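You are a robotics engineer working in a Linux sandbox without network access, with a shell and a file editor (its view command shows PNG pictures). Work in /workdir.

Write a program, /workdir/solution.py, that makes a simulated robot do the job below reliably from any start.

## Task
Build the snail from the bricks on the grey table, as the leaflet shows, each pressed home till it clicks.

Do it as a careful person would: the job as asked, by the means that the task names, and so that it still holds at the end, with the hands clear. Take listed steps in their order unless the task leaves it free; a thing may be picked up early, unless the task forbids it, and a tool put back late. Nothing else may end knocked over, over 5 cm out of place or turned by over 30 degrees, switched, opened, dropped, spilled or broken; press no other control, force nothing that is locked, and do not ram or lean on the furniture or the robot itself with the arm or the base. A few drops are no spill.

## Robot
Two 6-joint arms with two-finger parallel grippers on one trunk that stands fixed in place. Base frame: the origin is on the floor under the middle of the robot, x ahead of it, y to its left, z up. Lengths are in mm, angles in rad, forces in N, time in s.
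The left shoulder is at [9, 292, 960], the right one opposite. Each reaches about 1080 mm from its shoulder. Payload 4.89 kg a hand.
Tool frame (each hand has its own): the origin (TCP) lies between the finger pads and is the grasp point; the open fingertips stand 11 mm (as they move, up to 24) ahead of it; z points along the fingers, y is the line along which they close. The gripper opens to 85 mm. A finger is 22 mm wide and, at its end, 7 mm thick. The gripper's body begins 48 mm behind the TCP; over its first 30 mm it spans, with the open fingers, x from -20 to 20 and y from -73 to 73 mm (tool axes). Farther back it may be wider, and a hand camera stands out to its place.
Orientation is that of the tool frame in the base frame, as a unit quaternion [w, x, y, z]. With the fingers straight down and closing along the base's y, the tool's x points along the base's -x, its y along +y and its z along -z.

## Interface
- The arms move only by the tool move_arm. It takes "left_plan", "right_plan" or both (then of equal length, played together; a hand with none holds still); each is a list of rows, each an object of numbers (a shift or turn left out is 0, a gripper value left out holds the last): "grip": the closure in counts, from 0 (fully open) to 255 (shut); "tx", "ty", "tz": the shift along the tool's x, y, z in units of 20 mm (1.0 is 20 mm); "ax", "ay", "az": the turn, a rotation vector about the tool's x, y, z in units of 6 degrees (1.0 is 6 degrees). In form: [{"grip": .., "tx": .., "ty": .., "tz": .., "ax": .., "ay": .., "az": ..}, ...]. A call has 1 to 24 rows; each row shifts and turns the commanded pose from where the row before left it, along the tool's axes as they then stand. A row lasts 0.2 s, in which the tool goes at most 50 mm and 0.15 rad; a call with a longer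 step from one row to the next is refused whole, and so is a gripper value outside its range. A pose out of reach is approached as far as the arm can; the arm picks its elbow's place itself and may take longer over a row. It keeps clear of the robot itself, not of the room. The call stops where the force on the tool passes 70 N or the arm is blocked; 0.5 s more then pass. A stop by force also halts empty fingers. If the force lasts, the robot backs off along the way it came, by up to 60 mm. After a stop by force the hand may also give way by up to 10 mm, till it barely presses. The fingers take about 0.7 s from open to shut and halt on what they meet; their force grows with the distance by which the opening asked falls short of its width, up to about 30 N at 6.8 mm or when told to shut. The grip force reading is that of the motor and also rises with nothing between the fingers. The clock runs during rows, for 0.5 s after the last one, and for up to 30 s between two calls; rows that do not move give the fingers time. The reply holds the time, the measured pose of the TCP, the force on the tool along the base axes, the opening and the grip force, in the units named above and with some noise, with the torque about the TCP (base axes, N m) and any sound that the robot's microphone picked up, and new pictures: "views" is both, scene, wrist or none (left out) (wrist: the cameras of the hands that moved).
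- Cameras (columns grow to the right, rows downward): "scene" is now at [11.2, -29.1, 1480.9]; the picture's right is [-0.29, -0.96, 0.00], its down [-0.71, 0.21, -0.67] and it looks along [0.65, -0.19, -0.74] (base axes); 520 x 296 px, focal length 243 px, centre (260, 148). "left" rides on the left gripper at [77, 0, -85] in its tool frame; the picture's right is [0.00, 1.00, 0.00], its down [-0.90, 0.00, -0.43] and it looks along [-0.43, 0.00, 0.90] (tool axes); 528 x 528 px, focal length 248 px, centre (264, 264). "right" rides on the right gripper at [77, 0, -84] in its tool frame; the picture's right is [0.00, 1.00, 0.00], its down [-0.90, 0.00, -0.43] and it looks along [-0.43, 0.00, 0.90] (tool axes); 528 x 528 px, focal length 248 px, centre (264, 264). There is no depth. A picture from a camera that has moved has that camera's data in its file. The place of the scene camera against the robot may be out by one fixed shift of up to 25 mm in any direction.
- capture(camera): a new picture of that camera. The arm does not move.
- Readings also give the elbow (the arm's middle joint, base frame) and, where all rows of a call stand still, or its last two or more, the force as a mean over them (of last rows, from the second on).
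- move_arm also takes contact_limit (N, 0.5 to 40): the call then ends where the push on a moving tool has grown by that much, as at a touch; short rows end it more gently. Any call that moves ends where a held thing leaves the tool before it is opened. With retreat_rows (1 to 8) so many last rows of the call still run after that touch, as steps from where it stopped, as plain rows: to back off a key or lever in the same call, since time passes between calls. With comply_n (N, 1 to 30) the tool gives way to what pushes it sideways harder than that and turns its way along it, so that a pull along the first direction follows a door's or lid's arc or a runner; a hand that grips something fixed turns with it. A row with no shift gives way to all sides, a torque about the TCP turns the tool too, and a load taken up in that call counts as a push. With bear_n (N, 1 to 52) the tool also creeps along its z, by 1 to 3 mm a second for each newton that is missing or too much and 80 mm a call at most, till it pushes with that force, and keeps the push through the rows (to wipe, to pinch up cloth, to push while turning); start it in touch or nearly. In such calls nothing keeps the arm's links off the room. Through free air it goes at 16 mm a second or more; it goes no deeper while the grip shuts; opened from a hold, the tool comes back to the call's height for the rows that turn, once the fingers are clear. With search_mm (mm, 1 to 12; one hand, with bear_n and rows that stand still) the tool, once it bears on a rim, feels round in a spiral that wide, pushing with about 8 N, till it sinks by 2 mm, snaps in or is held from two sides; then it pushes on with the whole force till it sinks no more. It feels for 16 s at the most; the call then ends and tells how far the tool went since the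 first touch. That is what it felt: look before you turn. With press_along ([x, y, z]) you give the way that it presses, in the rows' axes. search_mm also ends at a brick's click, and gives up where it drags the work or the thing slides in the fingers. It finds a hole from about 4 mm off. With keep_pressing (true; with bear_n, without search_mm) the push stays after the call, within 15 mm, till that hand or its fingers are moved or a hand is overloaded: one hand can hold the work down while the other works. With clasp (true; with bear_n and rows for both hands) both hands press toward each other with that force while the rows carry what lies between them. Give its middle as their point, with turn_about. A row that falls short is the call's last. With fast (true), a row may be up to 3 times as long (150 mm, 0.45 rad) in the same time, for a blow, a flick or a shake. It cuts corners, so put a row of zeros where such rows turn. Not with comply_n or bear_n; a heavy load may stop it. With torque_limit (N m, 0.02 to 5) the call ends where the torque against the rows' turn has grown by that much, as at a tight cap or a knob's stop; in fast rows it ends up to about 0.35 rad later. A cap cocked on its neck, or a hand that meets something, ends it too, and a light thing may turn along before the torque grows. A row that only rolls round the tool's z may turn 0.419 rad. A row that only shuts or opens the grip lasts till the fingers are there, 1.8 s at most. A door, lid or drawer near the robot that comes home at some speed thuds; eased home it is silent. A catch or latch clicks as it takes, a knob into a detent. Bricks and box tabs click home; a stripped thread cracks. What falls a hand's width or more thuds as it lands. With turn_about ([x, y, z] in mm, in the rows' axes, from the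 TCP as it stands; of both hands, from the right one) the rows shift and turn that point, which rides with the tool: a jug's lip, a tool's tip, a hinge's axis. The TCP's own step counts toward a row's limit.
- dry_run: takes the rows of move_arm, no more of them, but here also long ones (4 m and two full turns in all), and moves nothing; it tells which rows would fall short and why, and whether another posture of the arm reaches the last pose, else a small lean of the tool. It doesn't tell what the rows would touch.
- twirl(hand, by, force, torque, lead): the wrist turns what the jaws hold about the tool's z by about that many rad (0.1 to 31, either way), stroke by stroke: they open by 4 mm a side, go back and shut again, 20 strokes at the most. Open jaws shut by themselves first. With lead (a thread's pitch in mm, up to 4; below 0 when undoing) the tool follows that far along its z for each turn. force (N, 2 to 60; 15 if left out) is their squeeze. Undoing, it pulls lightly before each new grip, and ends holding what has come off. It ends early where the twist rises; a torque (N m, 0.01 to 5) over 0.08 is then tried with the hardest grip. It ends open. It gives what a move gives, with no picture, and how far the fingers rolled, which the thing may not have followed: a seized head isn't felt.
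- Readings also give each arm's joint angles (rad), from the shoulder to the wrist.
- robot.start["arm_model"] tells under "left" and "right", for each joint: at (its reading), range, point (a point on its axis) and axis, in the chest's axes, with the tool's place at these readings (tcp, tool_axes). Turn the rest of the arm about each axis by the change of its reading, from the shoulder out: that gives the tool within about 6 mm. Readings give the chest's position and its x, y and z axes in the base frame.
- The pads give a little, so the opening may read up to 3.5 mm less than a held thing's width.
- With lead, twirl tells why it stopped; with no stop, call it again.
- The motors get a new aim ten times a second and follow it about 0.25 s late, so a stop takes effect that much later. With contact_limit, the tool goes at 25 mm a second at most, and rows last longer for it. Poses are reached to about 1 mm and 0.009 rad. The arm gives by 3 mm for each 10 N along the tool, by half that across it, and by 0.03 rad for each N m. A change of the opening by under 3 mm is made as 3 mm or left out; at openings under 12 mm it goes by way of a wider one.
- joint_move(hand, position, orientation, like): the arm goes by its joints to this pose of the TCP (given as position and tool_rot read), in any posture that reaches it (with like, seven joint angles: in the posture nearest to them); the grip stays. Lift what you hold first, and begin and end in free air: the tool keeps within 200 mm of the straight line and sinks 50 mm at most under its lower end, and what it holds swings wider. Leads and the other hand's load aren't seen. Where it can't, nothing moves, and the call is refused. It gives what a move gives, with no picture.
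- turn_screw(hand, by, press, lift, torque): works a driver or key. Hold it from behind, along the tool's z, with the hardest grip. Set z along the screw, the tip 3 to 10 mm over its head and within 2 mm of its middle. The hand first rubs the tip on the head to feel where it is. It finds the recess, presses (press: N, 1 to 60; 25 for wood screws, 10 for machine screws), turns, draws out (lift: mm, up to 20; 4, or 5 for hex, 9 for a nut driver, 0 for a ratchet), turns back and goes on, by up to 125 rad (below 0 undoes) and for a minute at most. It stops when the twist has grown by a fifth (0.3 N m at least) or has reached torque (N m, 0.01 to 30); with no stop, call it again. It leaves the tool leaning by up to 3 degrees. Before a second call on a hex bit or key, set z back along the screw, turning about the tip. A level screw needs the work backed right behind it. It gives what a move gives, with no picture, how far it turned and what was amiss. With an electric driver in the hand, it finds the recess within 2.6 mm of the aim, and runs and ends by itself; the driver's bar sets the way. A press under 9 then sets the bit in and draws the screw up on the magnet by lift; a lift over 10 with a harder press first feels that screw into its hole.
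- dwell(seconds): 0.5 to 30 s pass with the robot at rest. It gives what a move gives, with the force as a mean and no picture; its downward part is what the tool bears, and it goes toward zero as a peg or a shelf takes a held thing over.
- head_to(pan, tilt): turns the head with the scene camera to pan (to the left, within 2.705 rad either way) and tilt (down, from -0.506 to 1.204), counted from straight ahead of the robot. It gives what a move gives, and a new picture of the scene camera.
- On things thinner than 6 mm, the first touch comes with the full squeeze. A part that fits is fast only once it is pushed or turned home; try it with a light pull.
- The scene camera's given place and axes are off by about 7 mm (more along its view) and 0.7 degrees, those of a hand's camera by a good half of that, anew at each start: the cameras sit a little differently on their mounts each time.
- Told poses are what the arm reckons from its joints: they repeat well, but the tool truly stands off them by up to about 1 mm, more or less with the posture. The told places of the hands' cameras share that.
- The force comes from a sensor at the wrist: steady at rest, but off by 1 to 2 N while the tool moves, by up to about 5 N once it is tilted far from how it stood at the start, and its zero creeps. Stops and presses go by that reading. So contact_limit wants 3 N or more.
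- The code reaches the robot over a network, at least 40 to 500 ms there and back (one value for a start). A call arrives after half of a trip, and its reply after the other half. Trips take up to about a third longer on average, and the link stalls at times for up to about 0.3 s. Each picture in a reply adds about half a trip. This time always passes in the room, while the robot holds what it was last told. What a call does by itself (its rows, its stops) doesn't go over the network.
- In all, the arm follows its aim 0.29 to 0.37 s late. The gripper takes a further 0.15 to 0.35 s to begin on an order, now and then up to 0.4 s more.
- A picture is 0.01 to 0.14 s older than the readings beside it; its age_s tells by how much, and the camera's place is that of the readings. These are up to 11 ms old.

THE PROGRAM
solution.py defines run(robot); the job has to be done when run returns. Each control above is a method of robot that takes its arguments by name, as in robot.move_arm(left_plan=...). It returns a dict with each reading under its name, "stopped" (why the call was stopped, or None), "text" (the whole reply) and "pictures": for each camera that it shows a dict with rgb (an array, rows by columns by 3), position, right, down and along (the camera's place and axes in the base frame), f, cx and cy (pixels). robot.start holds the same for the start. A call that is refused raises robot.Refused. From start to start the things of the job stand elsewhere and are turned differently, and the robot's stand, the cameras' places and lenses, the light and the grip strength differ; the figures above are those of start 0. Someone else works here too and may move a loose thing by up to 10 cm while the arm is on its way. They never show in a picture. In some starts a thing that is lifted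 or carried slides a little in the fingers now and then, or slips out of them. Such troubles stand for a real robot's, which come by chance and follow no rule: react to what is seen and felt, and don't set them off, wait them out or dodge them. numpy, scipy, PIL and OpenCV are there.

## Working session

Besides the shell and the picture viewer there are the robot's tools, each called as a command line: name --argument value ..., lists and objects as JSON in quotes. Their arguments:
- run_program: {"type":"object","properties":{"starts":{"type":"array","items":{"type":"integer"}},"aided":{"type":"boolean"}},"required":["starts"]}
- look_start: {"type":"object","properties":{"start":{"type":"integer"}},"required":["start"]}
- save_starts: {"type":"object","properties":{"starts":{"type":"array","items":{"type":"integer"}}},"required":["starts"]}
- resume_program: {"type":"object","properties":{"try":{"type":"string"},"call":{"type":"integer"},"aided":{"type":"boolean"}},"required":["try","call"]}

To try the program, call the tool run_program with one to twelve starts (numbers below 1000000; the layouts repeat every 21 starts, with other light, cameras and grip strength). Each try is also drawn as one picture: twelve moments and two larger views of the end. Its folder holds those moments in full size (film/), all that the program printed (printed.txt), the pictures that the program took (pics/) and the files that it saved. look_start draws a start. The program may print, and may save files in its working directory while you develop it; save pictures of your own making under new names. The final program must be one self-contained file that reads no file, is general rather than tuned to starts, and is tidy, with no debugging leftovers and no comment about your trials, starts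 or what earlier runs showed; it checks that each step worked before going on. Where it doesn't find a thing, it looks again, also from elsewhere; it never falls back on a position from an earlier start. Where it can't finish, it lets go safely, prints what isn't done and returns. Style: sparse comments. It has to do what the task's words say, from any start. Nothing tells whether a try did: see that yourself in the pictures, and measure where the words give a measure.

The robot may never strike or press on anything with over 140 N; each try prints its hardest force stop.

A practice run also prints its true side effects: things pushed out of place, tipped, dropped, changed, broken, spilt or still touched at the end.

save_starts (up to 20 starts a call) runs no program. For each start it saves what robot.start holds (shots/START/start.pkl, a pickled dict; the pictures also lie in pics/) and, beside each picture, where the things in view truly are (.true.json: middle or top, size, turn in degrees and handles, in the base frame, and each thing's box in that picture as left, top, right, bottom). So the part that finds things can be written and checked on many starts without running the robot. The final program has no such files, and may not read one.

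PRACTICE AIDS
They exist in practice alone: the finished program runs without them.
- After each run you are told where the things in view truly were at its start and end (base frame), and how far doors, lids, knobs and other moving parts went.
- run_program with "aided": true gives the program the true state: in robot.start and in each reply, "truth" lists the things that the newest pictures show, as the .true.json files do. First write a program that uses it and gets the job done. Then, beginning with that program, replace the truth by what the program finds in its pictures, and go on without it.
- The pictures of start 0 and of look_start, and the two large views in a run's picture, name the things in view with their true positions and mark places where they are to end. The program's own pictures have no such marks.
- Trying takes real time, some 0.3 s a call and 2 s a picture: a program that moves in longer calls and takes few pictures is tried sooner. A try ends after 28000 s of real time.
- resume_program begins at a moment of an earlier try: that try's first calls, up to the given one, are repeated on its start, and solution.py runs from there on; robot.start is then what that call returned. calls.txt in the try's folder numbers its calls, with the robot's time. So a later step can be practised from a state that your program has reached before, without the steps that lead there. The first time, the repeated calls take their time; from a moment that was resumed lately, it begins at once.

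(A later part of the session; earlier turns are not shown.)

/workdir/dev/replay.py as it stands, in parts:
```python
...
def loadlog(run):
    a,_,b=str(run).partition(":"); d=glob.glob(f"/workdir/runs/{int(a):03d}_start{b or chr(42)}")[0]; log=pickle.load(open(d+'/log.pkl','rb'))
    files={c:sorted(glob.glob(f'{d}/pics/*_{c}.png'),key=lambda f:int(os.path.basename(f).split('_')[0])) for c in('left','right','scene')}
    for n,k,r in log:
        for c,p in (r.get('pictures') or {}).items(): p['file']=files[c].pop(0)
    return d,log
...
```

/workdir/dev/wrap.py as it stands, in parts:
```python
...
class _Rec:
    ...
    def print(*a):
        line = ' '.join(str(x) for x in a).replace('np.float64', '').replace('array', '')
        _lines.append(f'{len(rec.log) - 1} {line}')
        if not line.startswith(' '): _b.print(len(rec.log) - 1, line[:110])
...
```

run_program --starts '[23,42,43,44,45,48,57,58,59,60,61,56]' --aided true

```text
start 23: the program ran to its end; ended at 435 s after 226 calls; force stops 0; side effects: none; picture: runs/018_start23/film.png
truly, at the start (base frame, mm): green base plate middle [781.0, -348.0, 745.0], turned -163.0 degrees; yellow two-by-two sloped brick middle [641.0, -246.0, 752.0], turned 81.0 degrees; yellow two-by-four brick middle [951.0, -425.0, 752.0], turned 34.0 degrees; yellow two-by-three brick middle [648.0, -117.0, 752.0], turned -156.0 degrees; blue two-by-four brick middle [1006.0, -660.0, 752.0], turned -40.0 degrees; yellow two-by-two brick middle [497.0, -156.0, 752.0], turned -174.0 degrees; red two-by-two brick middle [906.0, -572.0, 752.0], turned 117.0 degrees; pink two-by-two brick middle [693.0, -213.0, 752.0], turned -58.0 degrees; yellow two-by-three brick middle [714.0, -147.0,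 752.0], turned 161.0 degrees; blue two-by-two sloped brick middle [498.0, 11.0, 752.0], turned 63.0 degrees; blue two-by-two sloped brick middle [578.0, -101.0, 752.0], turned -42.0 degrees; white round brick middle [604.0, -313.0, 752.0], turned -119.0 degrees
truly, at the end (base frame, mm): green base plate middle [781.0, -348.0, 745.0], turned -162.0 degrees; yellow two-by-two sloped brick middle [720.0, -368.0, 758.0], turned -162.0 degrees; yellow two-by-four brick middle [766.0, -353.0, 758.0], turned 18.0 degrees; yellow two-by-three brick middle [835.0, -331.0, 797.0], turned -162.0 degrees; blue two-by-four brick middle [766.0, -353.0, 777.0], turned -162.0 degrees; yellow two-by-two brick middle [827.0, -334.0, 777.0], turned -162.0 degrees; red two-by-two brick middle [751.0, -358.0, 797.0], turned 108.0 degrees; pink two-by-two brick middle [781.0, -348.0, 796.0], turned -72.0 degrees; yellow two-by-three brick middle [819.0, -336.0, 758.0], turned -162.0 degrees; blue two-by-two sloped brick middle [781.0, -348.0, 816.0], turned 18.0 degrees; blue two-by-two sloped brick middle [751.0, -358.0, 816.0], turned -162.0 degrees; white round brick middle [827.0, -334.0, 816.0], turned -72.0 degrees; snail leaflet middle [892.0, -156.0, 887.0], turned -48.0 degrees
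68 relocate blue 2x4 1.0 pitch -0.28 -0.28 left 1.0 31
188 hard top False 1.7 [6.9, 11.0, 51.3]
189 squared False [ 6.1  3.4 49.5]
193 firm up blue slope
198 hard top True -0.7 [-8.9, -0.6, 55.5]
226 the snail is built

start 42: the program ran to its end; ended at 360 s after 171 calls; force stops 0; side effects: none; picture: runs/018_start42/film.png
truly, at the start (base frame, mm): green base plate middle [784.0, -331.0, 745.0], turned -58.0 degrees; yellow two-by-two sloped brick middle [608.0, -239.0, 752.0], turned -128.0 degrees; yellow two-by-four brick middle [940.0, -527.0, 752.0], turned -46.0 degrees; yellow two-by-three brick middle [586.0, 6.0, 752.0], turned 49.0 degrees; blue two-by-four brick middle [898.0, -432.0, 752.0], turned -34.0 degrees; yellow two-by-two brick middle [434.0, -102.0, 752.0], turned 153.0 degrees; red two-by-two brick middle [946.0, -631.0, 752.0], turned -122.0 degrees; pink two-by-two brick middle [715.0, -190.0, 752.0], turned 126.0 degrees; yellow two-by-three brick middle [537.0, -179.0, 752.0], turned 104.0 degrees; blue two-by-two sloped brick middle [708.0, -25.0, 752.0], turned 80.0 degrees; blue two-by-two sloped brick middle [606.0, -137.0, 752.0], turned 135.0 degrees; white round brick middle [632.0, -322.0, 752.0], turned 140.0 degrees
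truly, at the end (base frame, mm): green base plate middle [786.0, -329.0, 745.0], turned -59.0 degrees; yellow two-by-two sloped brick middle [752.0, -275.0, 758.0], turned 121.0 degrees; yellow two-by-four brick middle [777.0, -316.0, 758.0], turned -59.0 degrees; yellow two-by-three brick middle [814.0, -378.0, 797.0], turned -59.0 degrees; blue two-by-four brick middle [777.0, -316.0, 777.0], turned -59.0 degrees; yellow two-by-two brick middle [810.0, -371.0, 777.0], turned 121.0 degrees; pink two-by-two brick middle [786.0, -329.0, 796.0], turned 121.0 degrees; yellow two-by-three brick middle [806.0, -364.0, 758.0], turned -59.0 degrees; blue two-by-two sloped brick middle [786.0, -329.0, 816.0], turned -59.0 degrees; blue two-by-two sloped brick middle [769.0, -302.0, 816.0], turned 121.0 degrees; white round brick middle [810.0, -371.0, 816.0], turned 121.0 degrees; snail leaflet middle [946.0, -215.0, 887.0], turned -47.0 degrees
171 the snail is built

start 43: the program ran to its end; ended at 400 s after 194 calls; force stops 0; side effects: none; picture: runs/018_start43/film.png
truly, at the start (base frame, mm): green base plate middle [746.0, -287.0, 745.0], turned 141.0 degrees; yellow two-by-two sloped brick middle [574.0, -176.0, 752.0], turned -16.0 degrees; yellow two-by-four brick middle [1022.0, -502.0, 752.0], turned -32.0 degrees; yellow two-by-three brick middle [591.0, -87.0, 752.0], turned -105.0 degrees; blue two-by-four brick middle [1096.0, -674.0, 752.0], turned -149.0 degrees; yellow two-by-two brick middle [610.0, -249.0, 752.0], turned 21.0 degrees; red two-by-two brick middle [790.0, -510.0, 752.0], turned 62.0 degrees; pink two-by-two brick middle [622.0, 3.0, 752.0], turned -13.0 degrees; yellow two-by-three brick middle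 [449.0, 27.0, 752.0], turned 44.0 degrees; blue two-by-two sloped brick middle [467.0, -125.0, 752.0], turned 77.0 degrees; blue two-by-two sloped brick middle [647.0, -133.0, 752.0], turned 85.0 degrees; white round brick middle [531.0, -41.0, 752.0], turned -47.0 degrees
truly, at the end (base frame, mm): green base plate middle [744.0, -286.0, 745.0], turned 142.0 degrees; yellow two-by-two sloped brick middle [694.0, -247.0, 758.0], turned 142.0 degrees; yellow two-by-four brick middle [731.0, -276.0, 758.0], turned -38.0 degrees; yellow two-by-three brick middle [776.0, -311.0, 758.0], turned 142.0 degrees; yellow two-by-two brick middle [782.0, -316.0, 777.0], turned 52.0 degrees; pink two-by-two brick middle [744.0, -286.0, 796.0], turned -38.0 degrees; yellow two-by-three brick middle [788.0, -321.0, 797.0], turned -38.0 degrees; blue two-by-two sloped brick middle [744.0, -286.0, 816.0], turned -38.0 degrees; blue two-by-two sloped brick middle [719.0, -267.0, 816.0], turned 142.0 degrees; white round brick middle [782.0, -316.0, 816.0], turned -38.0 degrees; snail leaflet middle [939.0, -192.0, 887.0], turned -45.0 degrees
19 relocate yellow 2x4 1.0 pitch -0.28 -0.28 left 1.0 31
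78 relocate blue 2x4 1.0 pitch -0.84 -0.84 left 1.0 31
194 the snail is built

start 44: the program ran to its end; ended at 459 s after 187 calls; force stops 0; side effects: none; picture: runs/018_start44/film.png
truly, at the start (base frame, mm): green base plate middle [781.0, -348.0, 745.0], turned -163.0 degrees; yellow two-by-two sloped brick middle [641.0, -246.0, 752.0], turned 81.0 degrees; yellow two-by-four brick middle [951.0, -425.0, 752.0], turned 34.0 degrees; yellow two-by-three brick middle [648.0, -117.0, 752.0], turned -156.0 degrees; blue two-by-four brick middle [1006.0, -660.0, 752.0], turned -40.0 degrees; yellow two-by-two brick middle [497.0, -156.0, 752.0], turned -174.0 degrees; red two-by-two brick middle [906.0, -572.0, 752.0], turned 117.0 degrees; pink two-by-two brick middle [693.0, -213.0, 752.0], turned -58.0 degrees; yellow two-by-three brick middle [714.0, -147.0, 752.0], turned 161.0 degrees; blue two-by-two sloped brick middle [498.0, 11.0, 752.0], turned 63.0 degrees; blue two-by-two sloped brick middle [578.0, -101.0, 752.0], turned -42.0 degrees; white round brick middle [604.0, -313.0, 752.0], turned -119.0 degrees; snail leaflet middle [892.0, -156.0, 887.0], turned -48.0 degrees
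truly, at the end (base frame, mm): green base plate middle [784.0, -349.0, 745.0], turned -163.0 degrees; yellow two-by-two sloped brick middle [723.0, -369.0, 758.0], turned -162.0 degrees; yellow two-by-four brick middle [769.0, -354.0, 758.0], turned 17.0 degrees; yellow two-by-three brick middle [838.0, -333.0, 796.0], turned -163.0 degrees; blue two-by-four brick middle [769.0, -354.0, 777.0], turned -163.0 degrees; yellow two-by-two brick middle [830.0, -335.0, 777.0], turned -163.0 degrees; red two-by-two brick middle [754.0, -359.0, 797.0], turned 107.0 degrees; pink two-by-two brick middle [784.0, -349.0, 796.0], turned -73.0 degrees; yellow two-by-three brick middle [822.0, -337.0, 758.0], turned -163.0 degrees; blue two-by-two sloped brick middle [784.0, -349.0, 816.0], turned 17.0 degrees; blue two-by-two sloped brick middle [754.0, -359.0, 816.0], turned -163.0 degrees; white round brick middle [830.0, -335.0, 816.0], turned -72.0 degrees; snail leaflet middle [892.0, -156.0, 887.0], turned -48.0 degrees
64 relocate blue 2x4 1.0 pitch -0.28 -0.28 left 1.0 31
187 the snail is built

start 45: the program ran to its end; ended at 353 s after 182 calls; force stops 0; side effects: none; picture: runs/018_start45/film.png
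truly, at the start (base frame, mm): green base plate middle [786.0, -321.0, 745.0], turned 132.0 degrees; yellow two-by-two sloped brick middle [759.0, -421.0, 752.0], turned 23.0 degrees; yellow two-by-four brick middle [1091.0, -561.0, 752.0], turned -89.0 degrees; yellow two-by-three brick middle [655.0, -261.0, 752.0], turned 85.0 degrees; blue two-by-four brick middle [821.0, -490.0, 752.0], turned -115.0 degrees; yellow two-by-two brick middle [727.0, -141.0, 752.0], turned 117.0 degrees; red two-by-two brick middle [914.0, -397.0, 752.0], turned -124.0 degrees; pink two-by-two brick middle [640.0, -172.0, 752.0], turned -158.0 degrees; yellow two-by-three brick middle [592.0, -220.0, 752.0], turned -46.0 degrees; blue two-by-two sloped brick middle [792.0, -197.0, 752.0], turned 30.0 degrees; blue two-by-two sloped brick middle [459.0, -104.0, 752.0], turned -25.0 degrees; white round brick middle [551.0, -63.0, 752.0], turned -8.0 degrees
truly, at the end (base frame, mm): green base plate middle [799.0, -348.0, 745.0], turned 133.0 degrees; yellow two-by-two sloped brick middle [755.0, -301.0, 758.0], turned 133.0 degrees; yellow two-by-three brick middle [826.0, -377.0, 758.0], turned -47.0 degrees; blue two-by-four brick middle [788.0, -336.0, 777.0], turned -47.0 degrees; yellow two-by-two brick middle [831.0, -383.0, 777.0], turned 43.0 degrees; red two-by-two brick middle [777.0, -324.0, 797.0], turned 43.0 degrees; pink two-by-two brick middle [799.0, -348.0, 797.0], turned -137.0 degrees; yellow two-by-three brick middle [837.0, -389.0, 796.0], turned 133.0 degrees; blue two-by-two sloped brick middle [777.0, -324.0, 816.0], turned 133.0 degrees; blue two-by-two sloped brick middle [799.0, -348.0, 816.0], turned -47.0 degrees; white round brick middle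 [831.0, -383.0, 816.0], turned -137.0 degrees; snail leaflet middle [942.0, -204.0, 887.0], turned -46.0 degrees
18 relocate yellow 2x4 1.0 pitch -0.56 -0.56 left 1.0 63
182 the snail is built

start 48: the program ran to its end; ended at 2349 s after 962 calls; force stops 2, the hardest at 96 N; side effects: none; picture: runs/018_start48/film.png
truly, at the start (base frame, mm): green base plate middle [768.0, -317.0, 745.0], turned 33.0 degrees; yellow two-by-two sloped brick middle [484.0, -141.0, 752.0], turned 9.0 degrees; yellow two-by-four brick middle [963.0, -419.0, 752.0], turned -43.0 degrees; yellow two-by-three brick middle [878.0, -356.0, 752.0], turned 16.0 degrees; blue two-by-four brick middle [872.0, -496.0, 752.0], turned 112.0 degrees; yellow two-by-two brick middle [562.0, -182.0, 752.0], turned -76.0 degrees; red two-by-two brick middle [832.0, -407.0, 752.0], turned 24.0 degrees; pink two-by-two brick middle [576.0, -13.0, 752.0], turned -46.0 degrees; yellow two-by-three brick middle [756.0, 1.0, 752.0], turned 34.0 degrees; blue two-by-two sloped brick middle [688.0, -175.0, 752.0], turned 17.0 degrees; blue two-by-two sloped brick middle [584.0, -112.0, 752.0], turned -17.0 degrees; white round brick middle [618.0, -209.0, 752.0], turned -41.0 degrees
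truly, at the end (base frame, mm): green base plate middle [621.0, -135.0, 745.0], turned 24.0 degrees; yellow two-by-two sloped brick middle [563.0, -161.0, 758.0], turned -156.0 degrees; yellow two-by-four brick middle [607.0, -141.0, 758.0], turned 24.0 degrees; yellow two-by-three brick middle [658.0, -118.0, 758.0], turned 24.0 degrees; blue two-by-four brick middle [607.0, -141.0, 777.0], turned -156.0 degrees; yellow two-by-two brick middle [665.0, -115.0, 777.0], turned -66.0 degrees; red two-by-two brick middle [593.0, -148.0, 797.0], turned -66.0 degrees; pink two-by-two brick middle [621.0, -135.0, 797.0], turned -66.0 degrees; yellow two-by-three brick middle [672.0, -112.0, 797.0], turned 24.0 degrees; blue two-by-two sloped brick middle [593.0, -147.0, 817.0], turned -156.0 degrees; blue two-by-two sloped brick middle [511.0, -202.0, 752.0], turned 105.0 degrees; white round brick middle [551.0, -96.0, 752.0], turned -93.0 degrees; snail leaflet middle [967.0, -246.0, 887.0], turned -43.0 degrees
127 relocate yellow 2x3 1.0 pitch 0.56 0.56 left 1.0 31
167 hard top False 2.2 [9.1, 7.0, 50.6]
168 again: the arm was stopped: stopped in row 1 (right hand): the force on the tool passed its limit at 94 N (the
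189 again: the brick met something on its way down
215 again: the brick met something on its way down
241 again: the brick met something on its way down
267 again: the brick met something on its way down
293 again: the brick met something on its way down
319 again: the brick met something on its way down
345 again: the brick met something on its way down
369 again: the blue slope left the fingers
387 relocate blue slope -0.76 pitch -0.0 0.0 left -0.76 31
391 again: the fingers met something
404 relocate blue slope -0.76 pitch -0.28 -0.28 left -0.76 31
431 relocate blue slope -0.75 pitch -0.7 0.98 left 0.74 31
464 again: the brick met something on its way down
490 again: the brick met something on its way down
516 again: the brick met something on its way down
542 again: the brick met something on its way down
568 again: the brick met something on its way down
594 again: the brick met something on its way down
620 again: the brick met something on its way down
646 again: the brick met something on its way down
672 again: the brick met something on its way down
698 again: the brick met something on its way down
724 again: the brick met something on its way down
750 again: the brick met something on its way down
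776 again: the brick met something on its way down
802 again: the brick met something on its way down
828 again: the brick met something on its way down
854 again: the brick met something on its way down
880 again: the brick met something on its way down
906 again: the brick met something on its way down
932 again: the brick met something on its way down
958 again: the brick met something on its way down
958 stopped: too many mishaps
962 not built in: blue slope, blue slope, white round

start 57: the program ran to its end; ended at 458 s after 222 calls; force stops 0; side effects: none; picture: runs/018_start57/film.png
truly, at the start (base frame, mm): green base plate middle [806.0, 225.0, 745.0], turned -87.0 degrees; yellow two-by-two sloped brick middle [770.0, 380.0, 752.0], turned -122.0 degrees; yellow two-by-four brick middle [632.0, 196.0, 752.0], turned -162.0 degrees; yellow two-by-three brick middle [859.0, 422.0, 752.0], turned -83.0 degrees; blue two-by-four brick middle [532.0, 67.0, 752.0], turned -73.0 degrees; red two-by-two brick middle [574.0, 125.0, 752.0], turned 61.0 degrees; pink two-by-two brick middle [934.0, 358.0, 752.0], turned -178.0 degrees; yellow two-by-three brick middle [1011.0, 488.0, 752.0], turned 135.0 degrees; blue two-by-two sloped brick middle [887.0, 497.0, 752.0], turned 13.0 degrees; blue two-by-two sloped brick middle [947.0, 458.0, 752.0], turned 7.0 degrees; white round brick middle [696.0, 306.0, 752.0], turned 48.0 degrees; snail leaflet middle [939.0, 121.0, 887.0], turned -135.0 degrees
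truly, at the end (base frame, mm): green base plate middle [808.0, 224.0, 745.0], turned -88.0 degrees; yellow two-by-two sloped brick middle [805.0, 288.0, 758.0], turned 92.0 degrees; yellow two-by-two brick middle [810.0, 176.0, 777.0], turned 92.0 degrees; yellow two-by-three brick middle [810.0, 168.0, 797.0], turned 92.0 degrees; blue two-by-two sloped brick middle [808.0, 224.0, 816.0], turned -88.0 degrees; blue two-by-two sloped brick middle [806.0, 256.0, 816.0], turned 92.0 degrees; white round brick middle [810.0, 176.0, 816.0], turned 2.0 degrees; snail leaflet middle [939.0, 121.0, 887.0], turned -135.0 degrees
63 again: the yellow 2x3 left the fingers
109 relocate yellow 2x2 1.0 pitch -0.84 -0.84 left 1.0 31
162 relocate yellow 2x3 1.0 pitch -0.28 -0.28 left 1.0 31
222 the snail is built

start 58: the program ran to its end; ended at 410 s after 183 calls; force stops 0; side effects: none; picture: runs/018_start58/film.png
truly, at the start (base frame, mm): green base plate middle [731.0, -292.0, 745.0], turned 132.0 degrees; yellow two-by-two sloped brick middle [646.0, 74.0, 752.0], turned -24.0 degrees; yellow two-by-four brick middle [938.0, -532.0, 752.0], turned -43.0 degrees; yellow two-by-three brick middle [571.0, -251.0, 752.0], turned -171.0 degrees; blue two-by-four brick middle [923.0, -395.0, 752.0], turned -100.0 degrees; yellow two-by-two brick middle [622.0, -164.0, 752.0], turned 74.0 degrees; red two-by-two brick middle [1052.0, -425.0, 752.0], turned 20.0 degrees; pink two-by-two brick middle [578.0, -60.0, 752.0], turned -88.0 degrees; yellow two-by-three brick middle [659.0, -100.0, 752.0], turned 19.0 degrees; blue two-by-two sloped brick middle [499.0, -32.0, 752.0], turned -108.0 degrees; blue two-by-two sloped brick middle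 [518.0, -129.0, 752.0], turned -145.0 degrees; white round brick middle [707.0, -436.0, 752.0], turned -167.0 degrees
truly, at the end (base frame, mm): green base plate middle [731.0, -293.0, 745.0], turned 132.0 degrees; yellow two-by-two sloped brick middle [689.0, -245.0, 758.0], turned 132.0 degrees; yellow two-by-four brick middle [720.0, -281.0, 758.0], turned -48.0 degrees; yellow two-by-three brick middle [758.0, -322.0, 758.0], turned 132.0 degrees; blue two-by-four brick middle [720.0, -281.0, 777.0], turned -48.0 degrees; yellow two-by-two brick middle [763.0, -329.0, 777.0], turned 41.0 degrees; pink two-by-two brick middle [731.0, -293.0, 796.0], turned -138.0 degrees; yellow two-by-three brick middle [768.0, -335.0, 796.0], turned -49.0 degrees; blue two-by-two sloped brick middle [731.0, -293.0, 816.0], turned -48.0 degrees; blue two-by-two sloped brick middle [710.0, -269.0, 816.0], turned 132.0 degrees; white round brick middle [763.0, -329.0, 816.0], turned -139.0 degrees; snail leaflet middle [920.0, -181.0, 887.0], turned -45.0 degrees
99 relocate red 2x2 1.0 pitch -0.42 -0.42 left 1.0 31
183 the snail is built

start 59: the program ran to its end; ended at 396 s after 196 calls; force stops 0; side effects: none; picture: runs/018_start59/film.png
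truly, at the start (base frame, mm): green base plate middle [789.0, -368.0, 745.0], turned -130.0 degrees; yellow two-by-two sloped brick middle [582.0, -145.0, 752.0], turned 127.0 degrees; yellow two-by-four brick middle [936.0, -478.0, 752.0], turned -49.0 degrees; yellow two-by-three brick middle [760.0, -211.0, 752.0], turned 171.0 degrees; blue two-by-four brick middle [949.0, -608.0, 752.0], turned 32.0 degrees; yellow two-by-two brick middle [668.0, -184.0, 752.0], turned -12.0 degrees; red two-by-two brick middle [1086.0, -455.0, 752.0], turned 142.0 degrees; pink two-by-two brick middle [634.0, -109.0, 752.0], turned -169.0 degrees; yellow two-by-three brick middle [755.0, -13.0, 752.0], turned 16.0 degrees; blue two-by-two sloped brick middle [582.0, 0.0, 752.0], turned -84.0 degrees; blue two-by-two sloped brick middle [668.0, -351.0, 752.0], turned 109.0 degrees; white round brick middle [630.0, -229.0, 752.0], turned 59.0 degrees
truly, at the end (base frame, mm): green base plate middle [791.0, -372.0, 745.0], turned -132.0 degrees; yellow two-by-two sloped brick middle [749.0, -419.0, 758.0], turned -132.0 degrees; yellow two-by-four brick middle [781.0, -384.0, 758.0], turned -132.0 degrees; yellow two-by-three brick middle [818.0, -342.0, 758.0], turned -132.0 degrees; blue two-by-four brick middle [781.0, -384.0, 777.0], turned 48.0 degrees; yellow two-by-two brick middle [823.0, -336.0, 777.0], turned -42.0 degrees; red two-by-two brick middle [770.0, -396.0, 796.0], turned 138.0 degrees; pink two-by-two brick middle [791.0, -372.0, 796.0], turned 138.0 degrees; yellow two-by-three brick middle [829.0, -330.0, 797.0], turned 48.0 degrees; blue two-by-two sloped brick middle [791.0, -372.0, 816.0], turned 48.0 degrees; blue two-by-two sloped brick middle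 [770.0, -396.0, 816.0], turned -132.0 degrees; white round brick middle [823.0, -336.0, 816.0], turned 48.0 degrees; snail leaflet middle [970.0, -217.0, 887.0], turned -44.0 degrees
103 relocate red 2x2 1.0 pitch -0.7 -0.7 left 1.0 31
196 the snail is built

start 60: the program ran to its end; ended at 468 s after 201 calls; force stops 0; side effects: none; picture: runs/018_start60/film.png
truly, at the start (base frame, mm): green base plate middle [796.0, -305.0, 745.0], turned 135.0 degrees; yellow two-by-two sloped brick middle [690.0, -360.0, 752.0], turned -180.0 degrees; yellow two-by-four brick middle [647.0, -263.0, 752.0], turned 37.0 degrees; yellow two-by-three brick middle [629.0, -167.0, 752.0], turned 62.0 degrees; blue two-by-four brick middle [1027.0, -467.0, 752.0], turned 62.0 degrees; yellow two-by-two brick middle [528.0, -35.0, 752.0], turned -57.0 degrees; red two-by-two brick middle [920.0, -603.0, 752.0], turned -176.0 degrees; pink two-by-two brick middle [569.0, -243.0, 752.0], turned 50.0 degrees; yellow two-by-three brick middle [900.0, -463.0, 752.0], turned 9.0 degrees; blue two-by-two sloped brick middle [557.0, -155.0, 752.0], turned -120.0 degrees; blue two-by-two sloped brick middle [490.0, -178.0, 752.0], turned -126.0 degrees; white round brick middle [671.0, -59.0, 752.0], turned 57.0 degrees; snail leaflet middle [905.0, -199.0, 887.0], turned -45.0 degrees
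truly, at the end (base frame, mm): green base plate middle [797.0, -305.0, 745.0], turned 135.0 degrees; yellow two-by-two sloped brick middle [752.0, -260.0, 758.0], turned 135.0 degrees; yellow two-by-four brick middle [786.0, -294.0, 758.0], turned 135.0 degrees; yellow two-by-three brick middle [836.0, -345.0, 797.0], turned -45.0 degrees; yellow two-by-two brick middle [831.0, -339.0, 777.0], turned 135.0 degrees; pink two-by-two brick middle [797.0, -305.0, 796.0], turned 45.0 degrees; yellow two-by-three brick middle [825.0, -333.0, 758.0], turned -45.0 degrees; blue two-by-two sloped brick middle [775.0, -282.0, 816.0], turned 134.0 degrees; blue two-by-two sloped brick middle [797.0, -305.0, 816.0], turned -45.0 degrees; white round brick middle [831.0, -339.0, 816.0], turned -45.0 degrees; snail leaflet middle [905.0, -199.0, 887.0], turned -45.0 degrees
65 relocate blue 2x4 1.0 pitch -0.28 -0.28 left 1.0 63
120 again: the pink 2x2 is not where it was
177 relocate white round 1.0 pitch -0.0 -0.0 left 1.0 32
201 the snail is built

start 61: the program ran to its end; ended at 439 s after 201 calls; force stops 0; side effects: none; picture: runs/018_start61/film.png
truly, at the start (base frame, mm): green base plate middle [830.0, -290.0, 745.0], turned -60.0 degrees; yellow two-by-two sloped brick middle [739.0, -187.0, 752.0], turned 133.0 degrees; yellow two-by-four brick middle [978.0, -482.0, 752.0], turned -104.0 degrees; yellow two-by-three brick middle [525.0, -99.0, 752.0], turned 87.0 degrees; blue two-by-four brick middle [1034.0, -604.0, 752.0], turned 115.0 degrees; yellow two-by-two brick middle [616.0, -134.0, 752.0], turned -40.0 degrees; red two-by-two brick middle [752.0, -374.0, 752.0], turned 137.0 degrees; pink two-by-two brick middle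 [610.0, -264.0, 752.0], turned 161.0 degrees; yellow two-by-three brick middle [852.0, -476.0, 752.0], turned 160.0 degrees; blue two-by-two sloped brick middle [444.0, 7.0, 752.0], turned -43.0 degrees; blue two-by-two sloped brick middle [698.0, -328.0, 752.0], turned -12.0 degrees; white round brick middle [672.0, -382.0, 752.0], turned 64.0 degrees
truly, at the end (base frame, mm): green base plate middle [830.0, -290.0, 745.0], turned -61.0 degrees; yellow two-by-two sloped brick middle [799.0, -234.0, 758.0], turned 119.0 degrees; yellow two-by-four brick middle [823.0, -276.0, 758.0], turned -61.0 degrees; yellow two-by-three brick middle [858.0, -339.0, 796.0], turned -61.0 degrees; blue two-by-four brick middle [823.0, -276.0, 777.0], turned 119.0 degrees; yellow two-by-two brick middle [854.0, -332.0, 777.0], turned -61.0 degrees; red two-by-two brick middle [815.0, -262.0, 796.0], turned -151.0 degrees; pink two-by-two brick middle [830.0, -290.0, 796.0], turned 119.0 degrees; yellow two-by-three brick middle [850.0, -325.0, 758.0], turned 119.0 degrees; blue two-by-two sloped brick middle [830.0, -290.0, 816.0], turned -60.0 degrees; blue two-by-two sloped brick middle [815.0, -262.0, 816.0], turned 120.0 degrees; white round brick middle [854.0, -332.0, 816.0], turned 29.0 degrees; snail leaflet middle [939.0, -192.0, 887.0], turned -45.0 degrees
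23 relocate yellow 2x4 1.0 pitch -0.14 -0.14 left 1.0 31
81 relocate blue 2x4 1.0 pitch -0.42 -0.42 left 1.0 63
201 the snail is built

start 56: the program ran to its end; ended at 461 s after 223 calls; force stops 0; side effects: none; picture: runs/018_start56/film.png
truly, at the start (base frame, mm): green base plate middle [954.0, -494.0, 745.0], turned 30.0 degrees; yellow two-by-two sloped brick middle [718.0, -248.0, 752.0], turned -89.0 degrees; yellow two-by-four brick middle [824.0, -402.0, 752.0], turned -126.0 degrees; yellow two-by-three brick middle [729.0, -149.0, 752.0], turned 147.0 degrees; blue two-by-four brick middle [1069.0, -682.0, 752.0], turned -47.0 degrees; yellow two-by-two brick middle [655.0, -343.0, 752.0], turned 164.0 degrees; red two-by-two brick middle [734.0, -332.0, 752.0], turned 27.0 degrees; pink two-by-two brick middle [514.0, -161.0, 752.0], turned 160.0 degrees; yellow two-by-three brick middle [870.0, -292.0, 752.0], turned 127.0 degrees; blue two-by-two sloped brick middle [635.0, -118.0, 752.0], turned 162.0 degrees; blue two-by-two sloped brick middle [529.0, -80.0, 752.0], turned 42.0 degrees; white round brick middle [447.0, -87.0, 752.0], turned 100.0 degrees
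truly, at the end (base frame, mm): green base plate middle [910.0, -462.0, 745.0], turned 31.0 degrees; yellow two-by-two sloped brick middle [855.0, -494.0, 758.0], turned -149.0 degrees; yellow two-by-four brick middle [896.0, -470.0, 758.0], turned -150.0 degrees; yellow two-by-three brick middle [958.0, -433.0, 797.0], turned -150.0 degrees; blue two-by-four brick middle [896.0, -470.0, 777.0], turned -150.0 degrees; yellow two-by-two brick middle [951.0, -438.0, 777.0], turned 120.0 degrees; red two-by-two brick middle [883.0, -478.0, 797.0], turned -60.0 degrees; pink two-by-two brick middle [910.0, -462.0, 796.0], turned 121.0 degrees; yellow two-by-three brick middle [945.0, -442.0, 758.0], turned -150.0 degrees; blue two-by-two sloped brick middle [883.0, -478.0, 816.0], turned -150.0 degrees; blue two-by-two sloped brick middle [910.0, -462.0, 816.0], turned 31.0 degrees; white round brick middle [951.0, -438.0, 816.0], turned 30.0 degrees; snail leaflet middle [939.0, -192.0, 887.0], turned -45.0 degrees
23 move plate
77 relocate blue 2x4 1.0 pitch -0.7 -0.7 left 1.0 31
196 again: the white round left the fingers
205 again: the white round left the fingers
223 the snail is built
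```

```bash
cd /workdir && awk '$1>=148 && $1<=190' runs/018_start48/full.txt | cut -c1-150; python dev/replay.py calls 18:48 156 172 | cut -c1-150; echo; awk '$1>=168 && $1<=202' runs/018_start23/full.txt | cut -c1-150; python dev/replay.py calls 18:23 178 200 | cut -c1-150; cat > /tmp/y.py <<'E'
import sys; sys.path[:0]=['/workdir/dev']
from replay import *
for run,a,b in (('18:48',155,175),('18:23',176,203)):
  d,log=loadlog(run)
  for k in range(a,b):
    s=[(x['name'][:4],x['centre'],x['yaw'],x['tilt']) for x in log[k][2].get('truth',[]) if x['centre'][2]>790 and x['centre'][2]<840 and ('blue' in x['name'] or 'red' in x['name'])]
    if s and log[k][2].get('pictures'): print(run,k,s)
E
python /tmp/y.py
```

```text
148    hover (([0.12, 0.5 , 6.95]), (0.53))
149    press True (([ 0.3 ,  0.56, -0.1 ]), (0.64)) [-0.2, 0.4, 1.0]
150    measure True True (([ 0.08,  0.03, -0.  ]), (0.1))
151  take blue slope 363.9
158    hold [ 0.49  0.73 -1.3 ] [ 0.45 -0.64 -1.7 ]
160    hold [ 1.73  0.37 -2.08] [ 0.36 -0.86 -1.11]
161    hover (([0.01, 0.49, 6.4 ]), (0.53))
162    press False (([0.04, 0.23, 1.88]), (0.28)) [-0.3, 0.5, 1.8]
162    measure False True (([0.  , 0.1 , 1.64]), (0.14))
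166    top False 3.4 [-0.8, 0.6, 4.8]
167 hard top False 2.2 [9.1, 7.0, 50.6]
168 again: the arm was stopped: stopped in row 1 (right hand): the force on the tool passed its limit at 94 N (the readings are from after the stop); 
181  take blue slope 442.3
187    hold [ 0.62  0.55 -1.72] [ 0.02 -0.4  -0.14]
189 again: the brick met something on its way down
156 move 2 [685.3, -176.4, 807.8] 31.6 [-0.3, 0.4, -0.4]   
157 move 24 [746.9, -334.0, 867.2] 31.6 [-0.3, 0.4, 0.5]   
158 move 1 [746.9, -333.8, 867.2] 31.6 [-0.3, 0.2, 0.5]   PIC
159 move 1 [746.2, -333.4, 862.3] 31.6 [-0.3, -0.1, 0.6]   
160 move 7 5 [745.9, -333.4, 842.9] 31.6 [0.3, 0.1, 0.7]   PIC
161 move 1 [747.1, -331.5, 843.0] 31.6 [-0.5, 0.6, 0.0]   
162 move 13 14 [747.1, -331.9, 838.5] 31.6 [-0.3, 0.5, 1.8]  ight hand): the force on the tool changed by as mu PIC
163 move 1 g 117 [747.1, -331.9, 838.5] 46.5 [-0.5, 0.6, 0.8]   
164 move 1 [750.9, -330.3, 867.2] 46.5 [-0.4, 0.1, 0.8]   
165 move 1 g 255 [750.8, -330.2, 867.1] 0.0 [-0.5, 0.3, 0.5]   
166 move 17 34 [752.1, -329.6, 854.6] 0.0 [-0.8, 0.6, 4.8]  ight hand): the force on the tool changed by as mu 
167 move 12 52 [-0.1938525202990425, -0.06994708691236824, 0.9785339061096378] [753.2, -329.2, 853.4] 0.0 [9.1, 7.0, 50.6]   
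168 move 1 [755.5, -328.8, 852.9] 0.0 [-1.7, 1.3, 4.2]  ght hand): the force on the tool passed its limit  
169 move 1 [755.3, -329.3, 875.6] 0.0 [-0.2, -0.1, 0.0]   
170 move 2 g 0 [731.6, -343.4, 866.0] 85.2 [-0.3, 0.0, 0.5]   PIC
171 move 8 g 0 [694.4, -85.0, 872.5] 85.2 [-0.5, -0.1, 0.2]   PIC

168    hold [ 0.64 -0.21 -0.8 ] [ 0.06 -0.79  0.13]
170    hover (([ 0.33, -0.31,  6.55]), (0.49))
171    press False (([-0.04, -0.32,  3.75]), (0.4)) [1.0, 0.7, 0.0]
171    measure False True (([-1.18, -0.82,  2.55]), (1.55))
172    wiggle False 3.2 (([ 1.9 , -0.49,  2.6 ]), (2.04))
176    top False 4.2 [0.5, 1.0, 5.5]
178    measure False True (([1.  , 0.97, 4.16]), (5.24))
181    hold [ 1.93 -0.03 -1.97] [-0.26 -0.96  0.01]
182    hover (([-0.36, -0.32,  6.62]), (0.56))
183    press False (([-0.3 , -0.42,  2.44]), (0.63)) [0.8, 0.2, 0.2]
183    measure False True (([-0.17, -0.17,  2.76]), (0.24))
187    top False 3.2 [0.8, 2.2, 4.8]
188 hard top False 1.7 [6.9, 11.0, 51.3]
189 squared False [ 6.1  3.4 49.5]
192    measure False True (([2.05, 3.34, 0.79]), (4.46))
192    measure True True False
193 firm up blue slope
197    top False 0.9 [-0.7, -0.3, 5.2]
198 hard top True -0.7 [-8.9, -0.6, 55.5]
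201  take blue slope 384.3
178 move 2 g 117 [754.1, -356.7, 861.0] 46.5 [0.8, 0.2, -0.6]   PIC
179 move 3 [756.3, -357.1, 839.9] 46.5 [0.9, 0.5, -0.4]   
180 move 1 g 255 [756.0, -357.4, 840.1] 31.7 [0.7, 0.4, -0.2]   
181 move 2 [756.1, -357.2, 845.3] 31.7 [0.5, 0.3, -0.6]   PIC
182 move 2 [755.6, -357.4, 844.4] 31.7 [0.8, 0.2, -0.6]   
183 move 13 14 [755.7, -357.3, 840.2] 31.7 [0.8, 0.2, 0.2]  ght hand): the force on the tool changed by as muc PIC
184 move 1 g 117 [755.7, -357.3, 840.2] 46.5 [0.7, 0.3, 0.0]   
185 move 1 [755.9, -355.5, 866.8] 46.5 [0.6, 0.6, -0.5]   
186 move 1 g 255 [755.8, -355.4, 867.0] 0.0 [0.5, 0.4, -0.2]   
187 move 17 34 [756.8, -354.7, 854.4] 0.0 [0.8, 2.2, 4.8]  ight hand): the force on the tool changed by as mu 
188 move 12 52 [-0.20376105769820302, -0.02442207351514302, 0.9787159923547448] [757.3, -353.1, 852.9] 0.0 [6.9, 11.0, 51.3]   
189 move 1 [757.4, -353.0, 852.8] 0.0 [6.1, 3.4, 49.5]   
190 move 4 [758.4, -351.8, 861.9] 0.0 [0.6, 0.6, -0.7]   
191 move 1 [756.6, -356.0, 863.4] 0.0 [0.4, 0.3, -0.7]   
192 move 2 g 117 [756.6, -355.8, 863.4] 45.5 [0.3, 0.2, -0.6]   PIC
193 move 1 [756.7, -356.2, 890.9] 45.5 [0.5, 0.4, -0.7]   
194 move 2 g 117 [755.1, -357.1, 882.0] 45.5 [0.9, 0.7, -0.4]   PIC
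195 move 1 [756.5, -356.2, 866.9] 45.5 [0.5, 0.5, -0.1]   
196 move 1 g 255 [756.6, -356.5, 866.6] 0.0 [0.2, 0.4, -0.2]   
197 move 17 34 [755.4, -357.2, 851.9] 0.0 [-0.7, -0.3, 5.2]  ight hand): the force on the tool changed by as mu 
198 move 12 52 [-0.19362866226577655, -0.03830632186501015, 0.9803267653463015] [752.6, -358.0, 850.3] 0.0 [-8.9, -0.6, 55.5] click  
199 move 4 [757.9, -356.6, 858.6] 0.0 [0.8, 0.2, -0.6]   
18:48 158 [('red ', [744.0, -334.0, 797.0], -56.0, 0)]
18:48 160 [('red ', [744.0, -334.0, 797.0], -56.0, 0), ('blue', [744.0, -335.0, 824.0], -145.0, 0)]
18:48 162 [('red ', [744.0, -334.0, 797.0], -56.0, 0), ('blue', [746.0, -333.0, 820.0], -145.0, 1)]
18:48 170 [('red ', [742.0, -338.0, 796.0], -56.0, 0), ('blue', [747.0, -334.0, 821.0], -146.0, 24)]
18:48 171 [('red ', [742.0, -338.0, 796.0], -56.0, 0), ('blue', [747.0, -334.0, 821.0], -146.0, 24)]
18:48 172 [('red ', [742.0, -338.0, 796.0], -56.0, 0), ('blue', [747.0, -334.0, 821.0], -146.0, 24)]
18:48 173 [('red ', [742.0, -338.0, 796.0], -56.0, 0), ('blue', [747.0, -334.0, 821.0], -146.0, 24)]
18:48 174 [('red ', [742.0, -338.0, 796.0], -56.0, 0), ('blue', [747.0, -334.0, 821.0], -146.0, 24)]
18:23 178 [('red ', [749.0, -359.0, 797.0], 108.0, 0), ('blue', [750.0, -358.0, 820.0], -173.0, 2)]
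18:23 181 [('red ', [749.0, -359.0, 797.0], 108.0, 0), ('blue', [750.0, -358.0, 825.0], -173.0, 2)]
18:23 183 [('red ', [749.0, -359.0, 797.0], 108.0, 0), ('blue', [750.0, -359.0, 820.0], -163.0, 1)]
18:23 192 [('red ', [748.0, -360.0, 796.0], 108.0, 0), ('blue', [751.0, -358.0, 820.0], -158.0, 12)]
18:23 194 [('red ', [748.0, -360.0, 796.0], 108.0, 0), ('blue', [751.0, -358.0, 820.0], -158.0, 12)]
18:23 201 [('red ', [751.0, -358.0, 797.0], 108.0, 0), ('blue', [751.0, -358.0, 816.0], -162.0, 0)]
18:23 202 [('red ', [751.0, -358.0, 797.0], 108.0, 0), ('blue', [751.0, -358.0, 816.0], -162.0, 0)]
```

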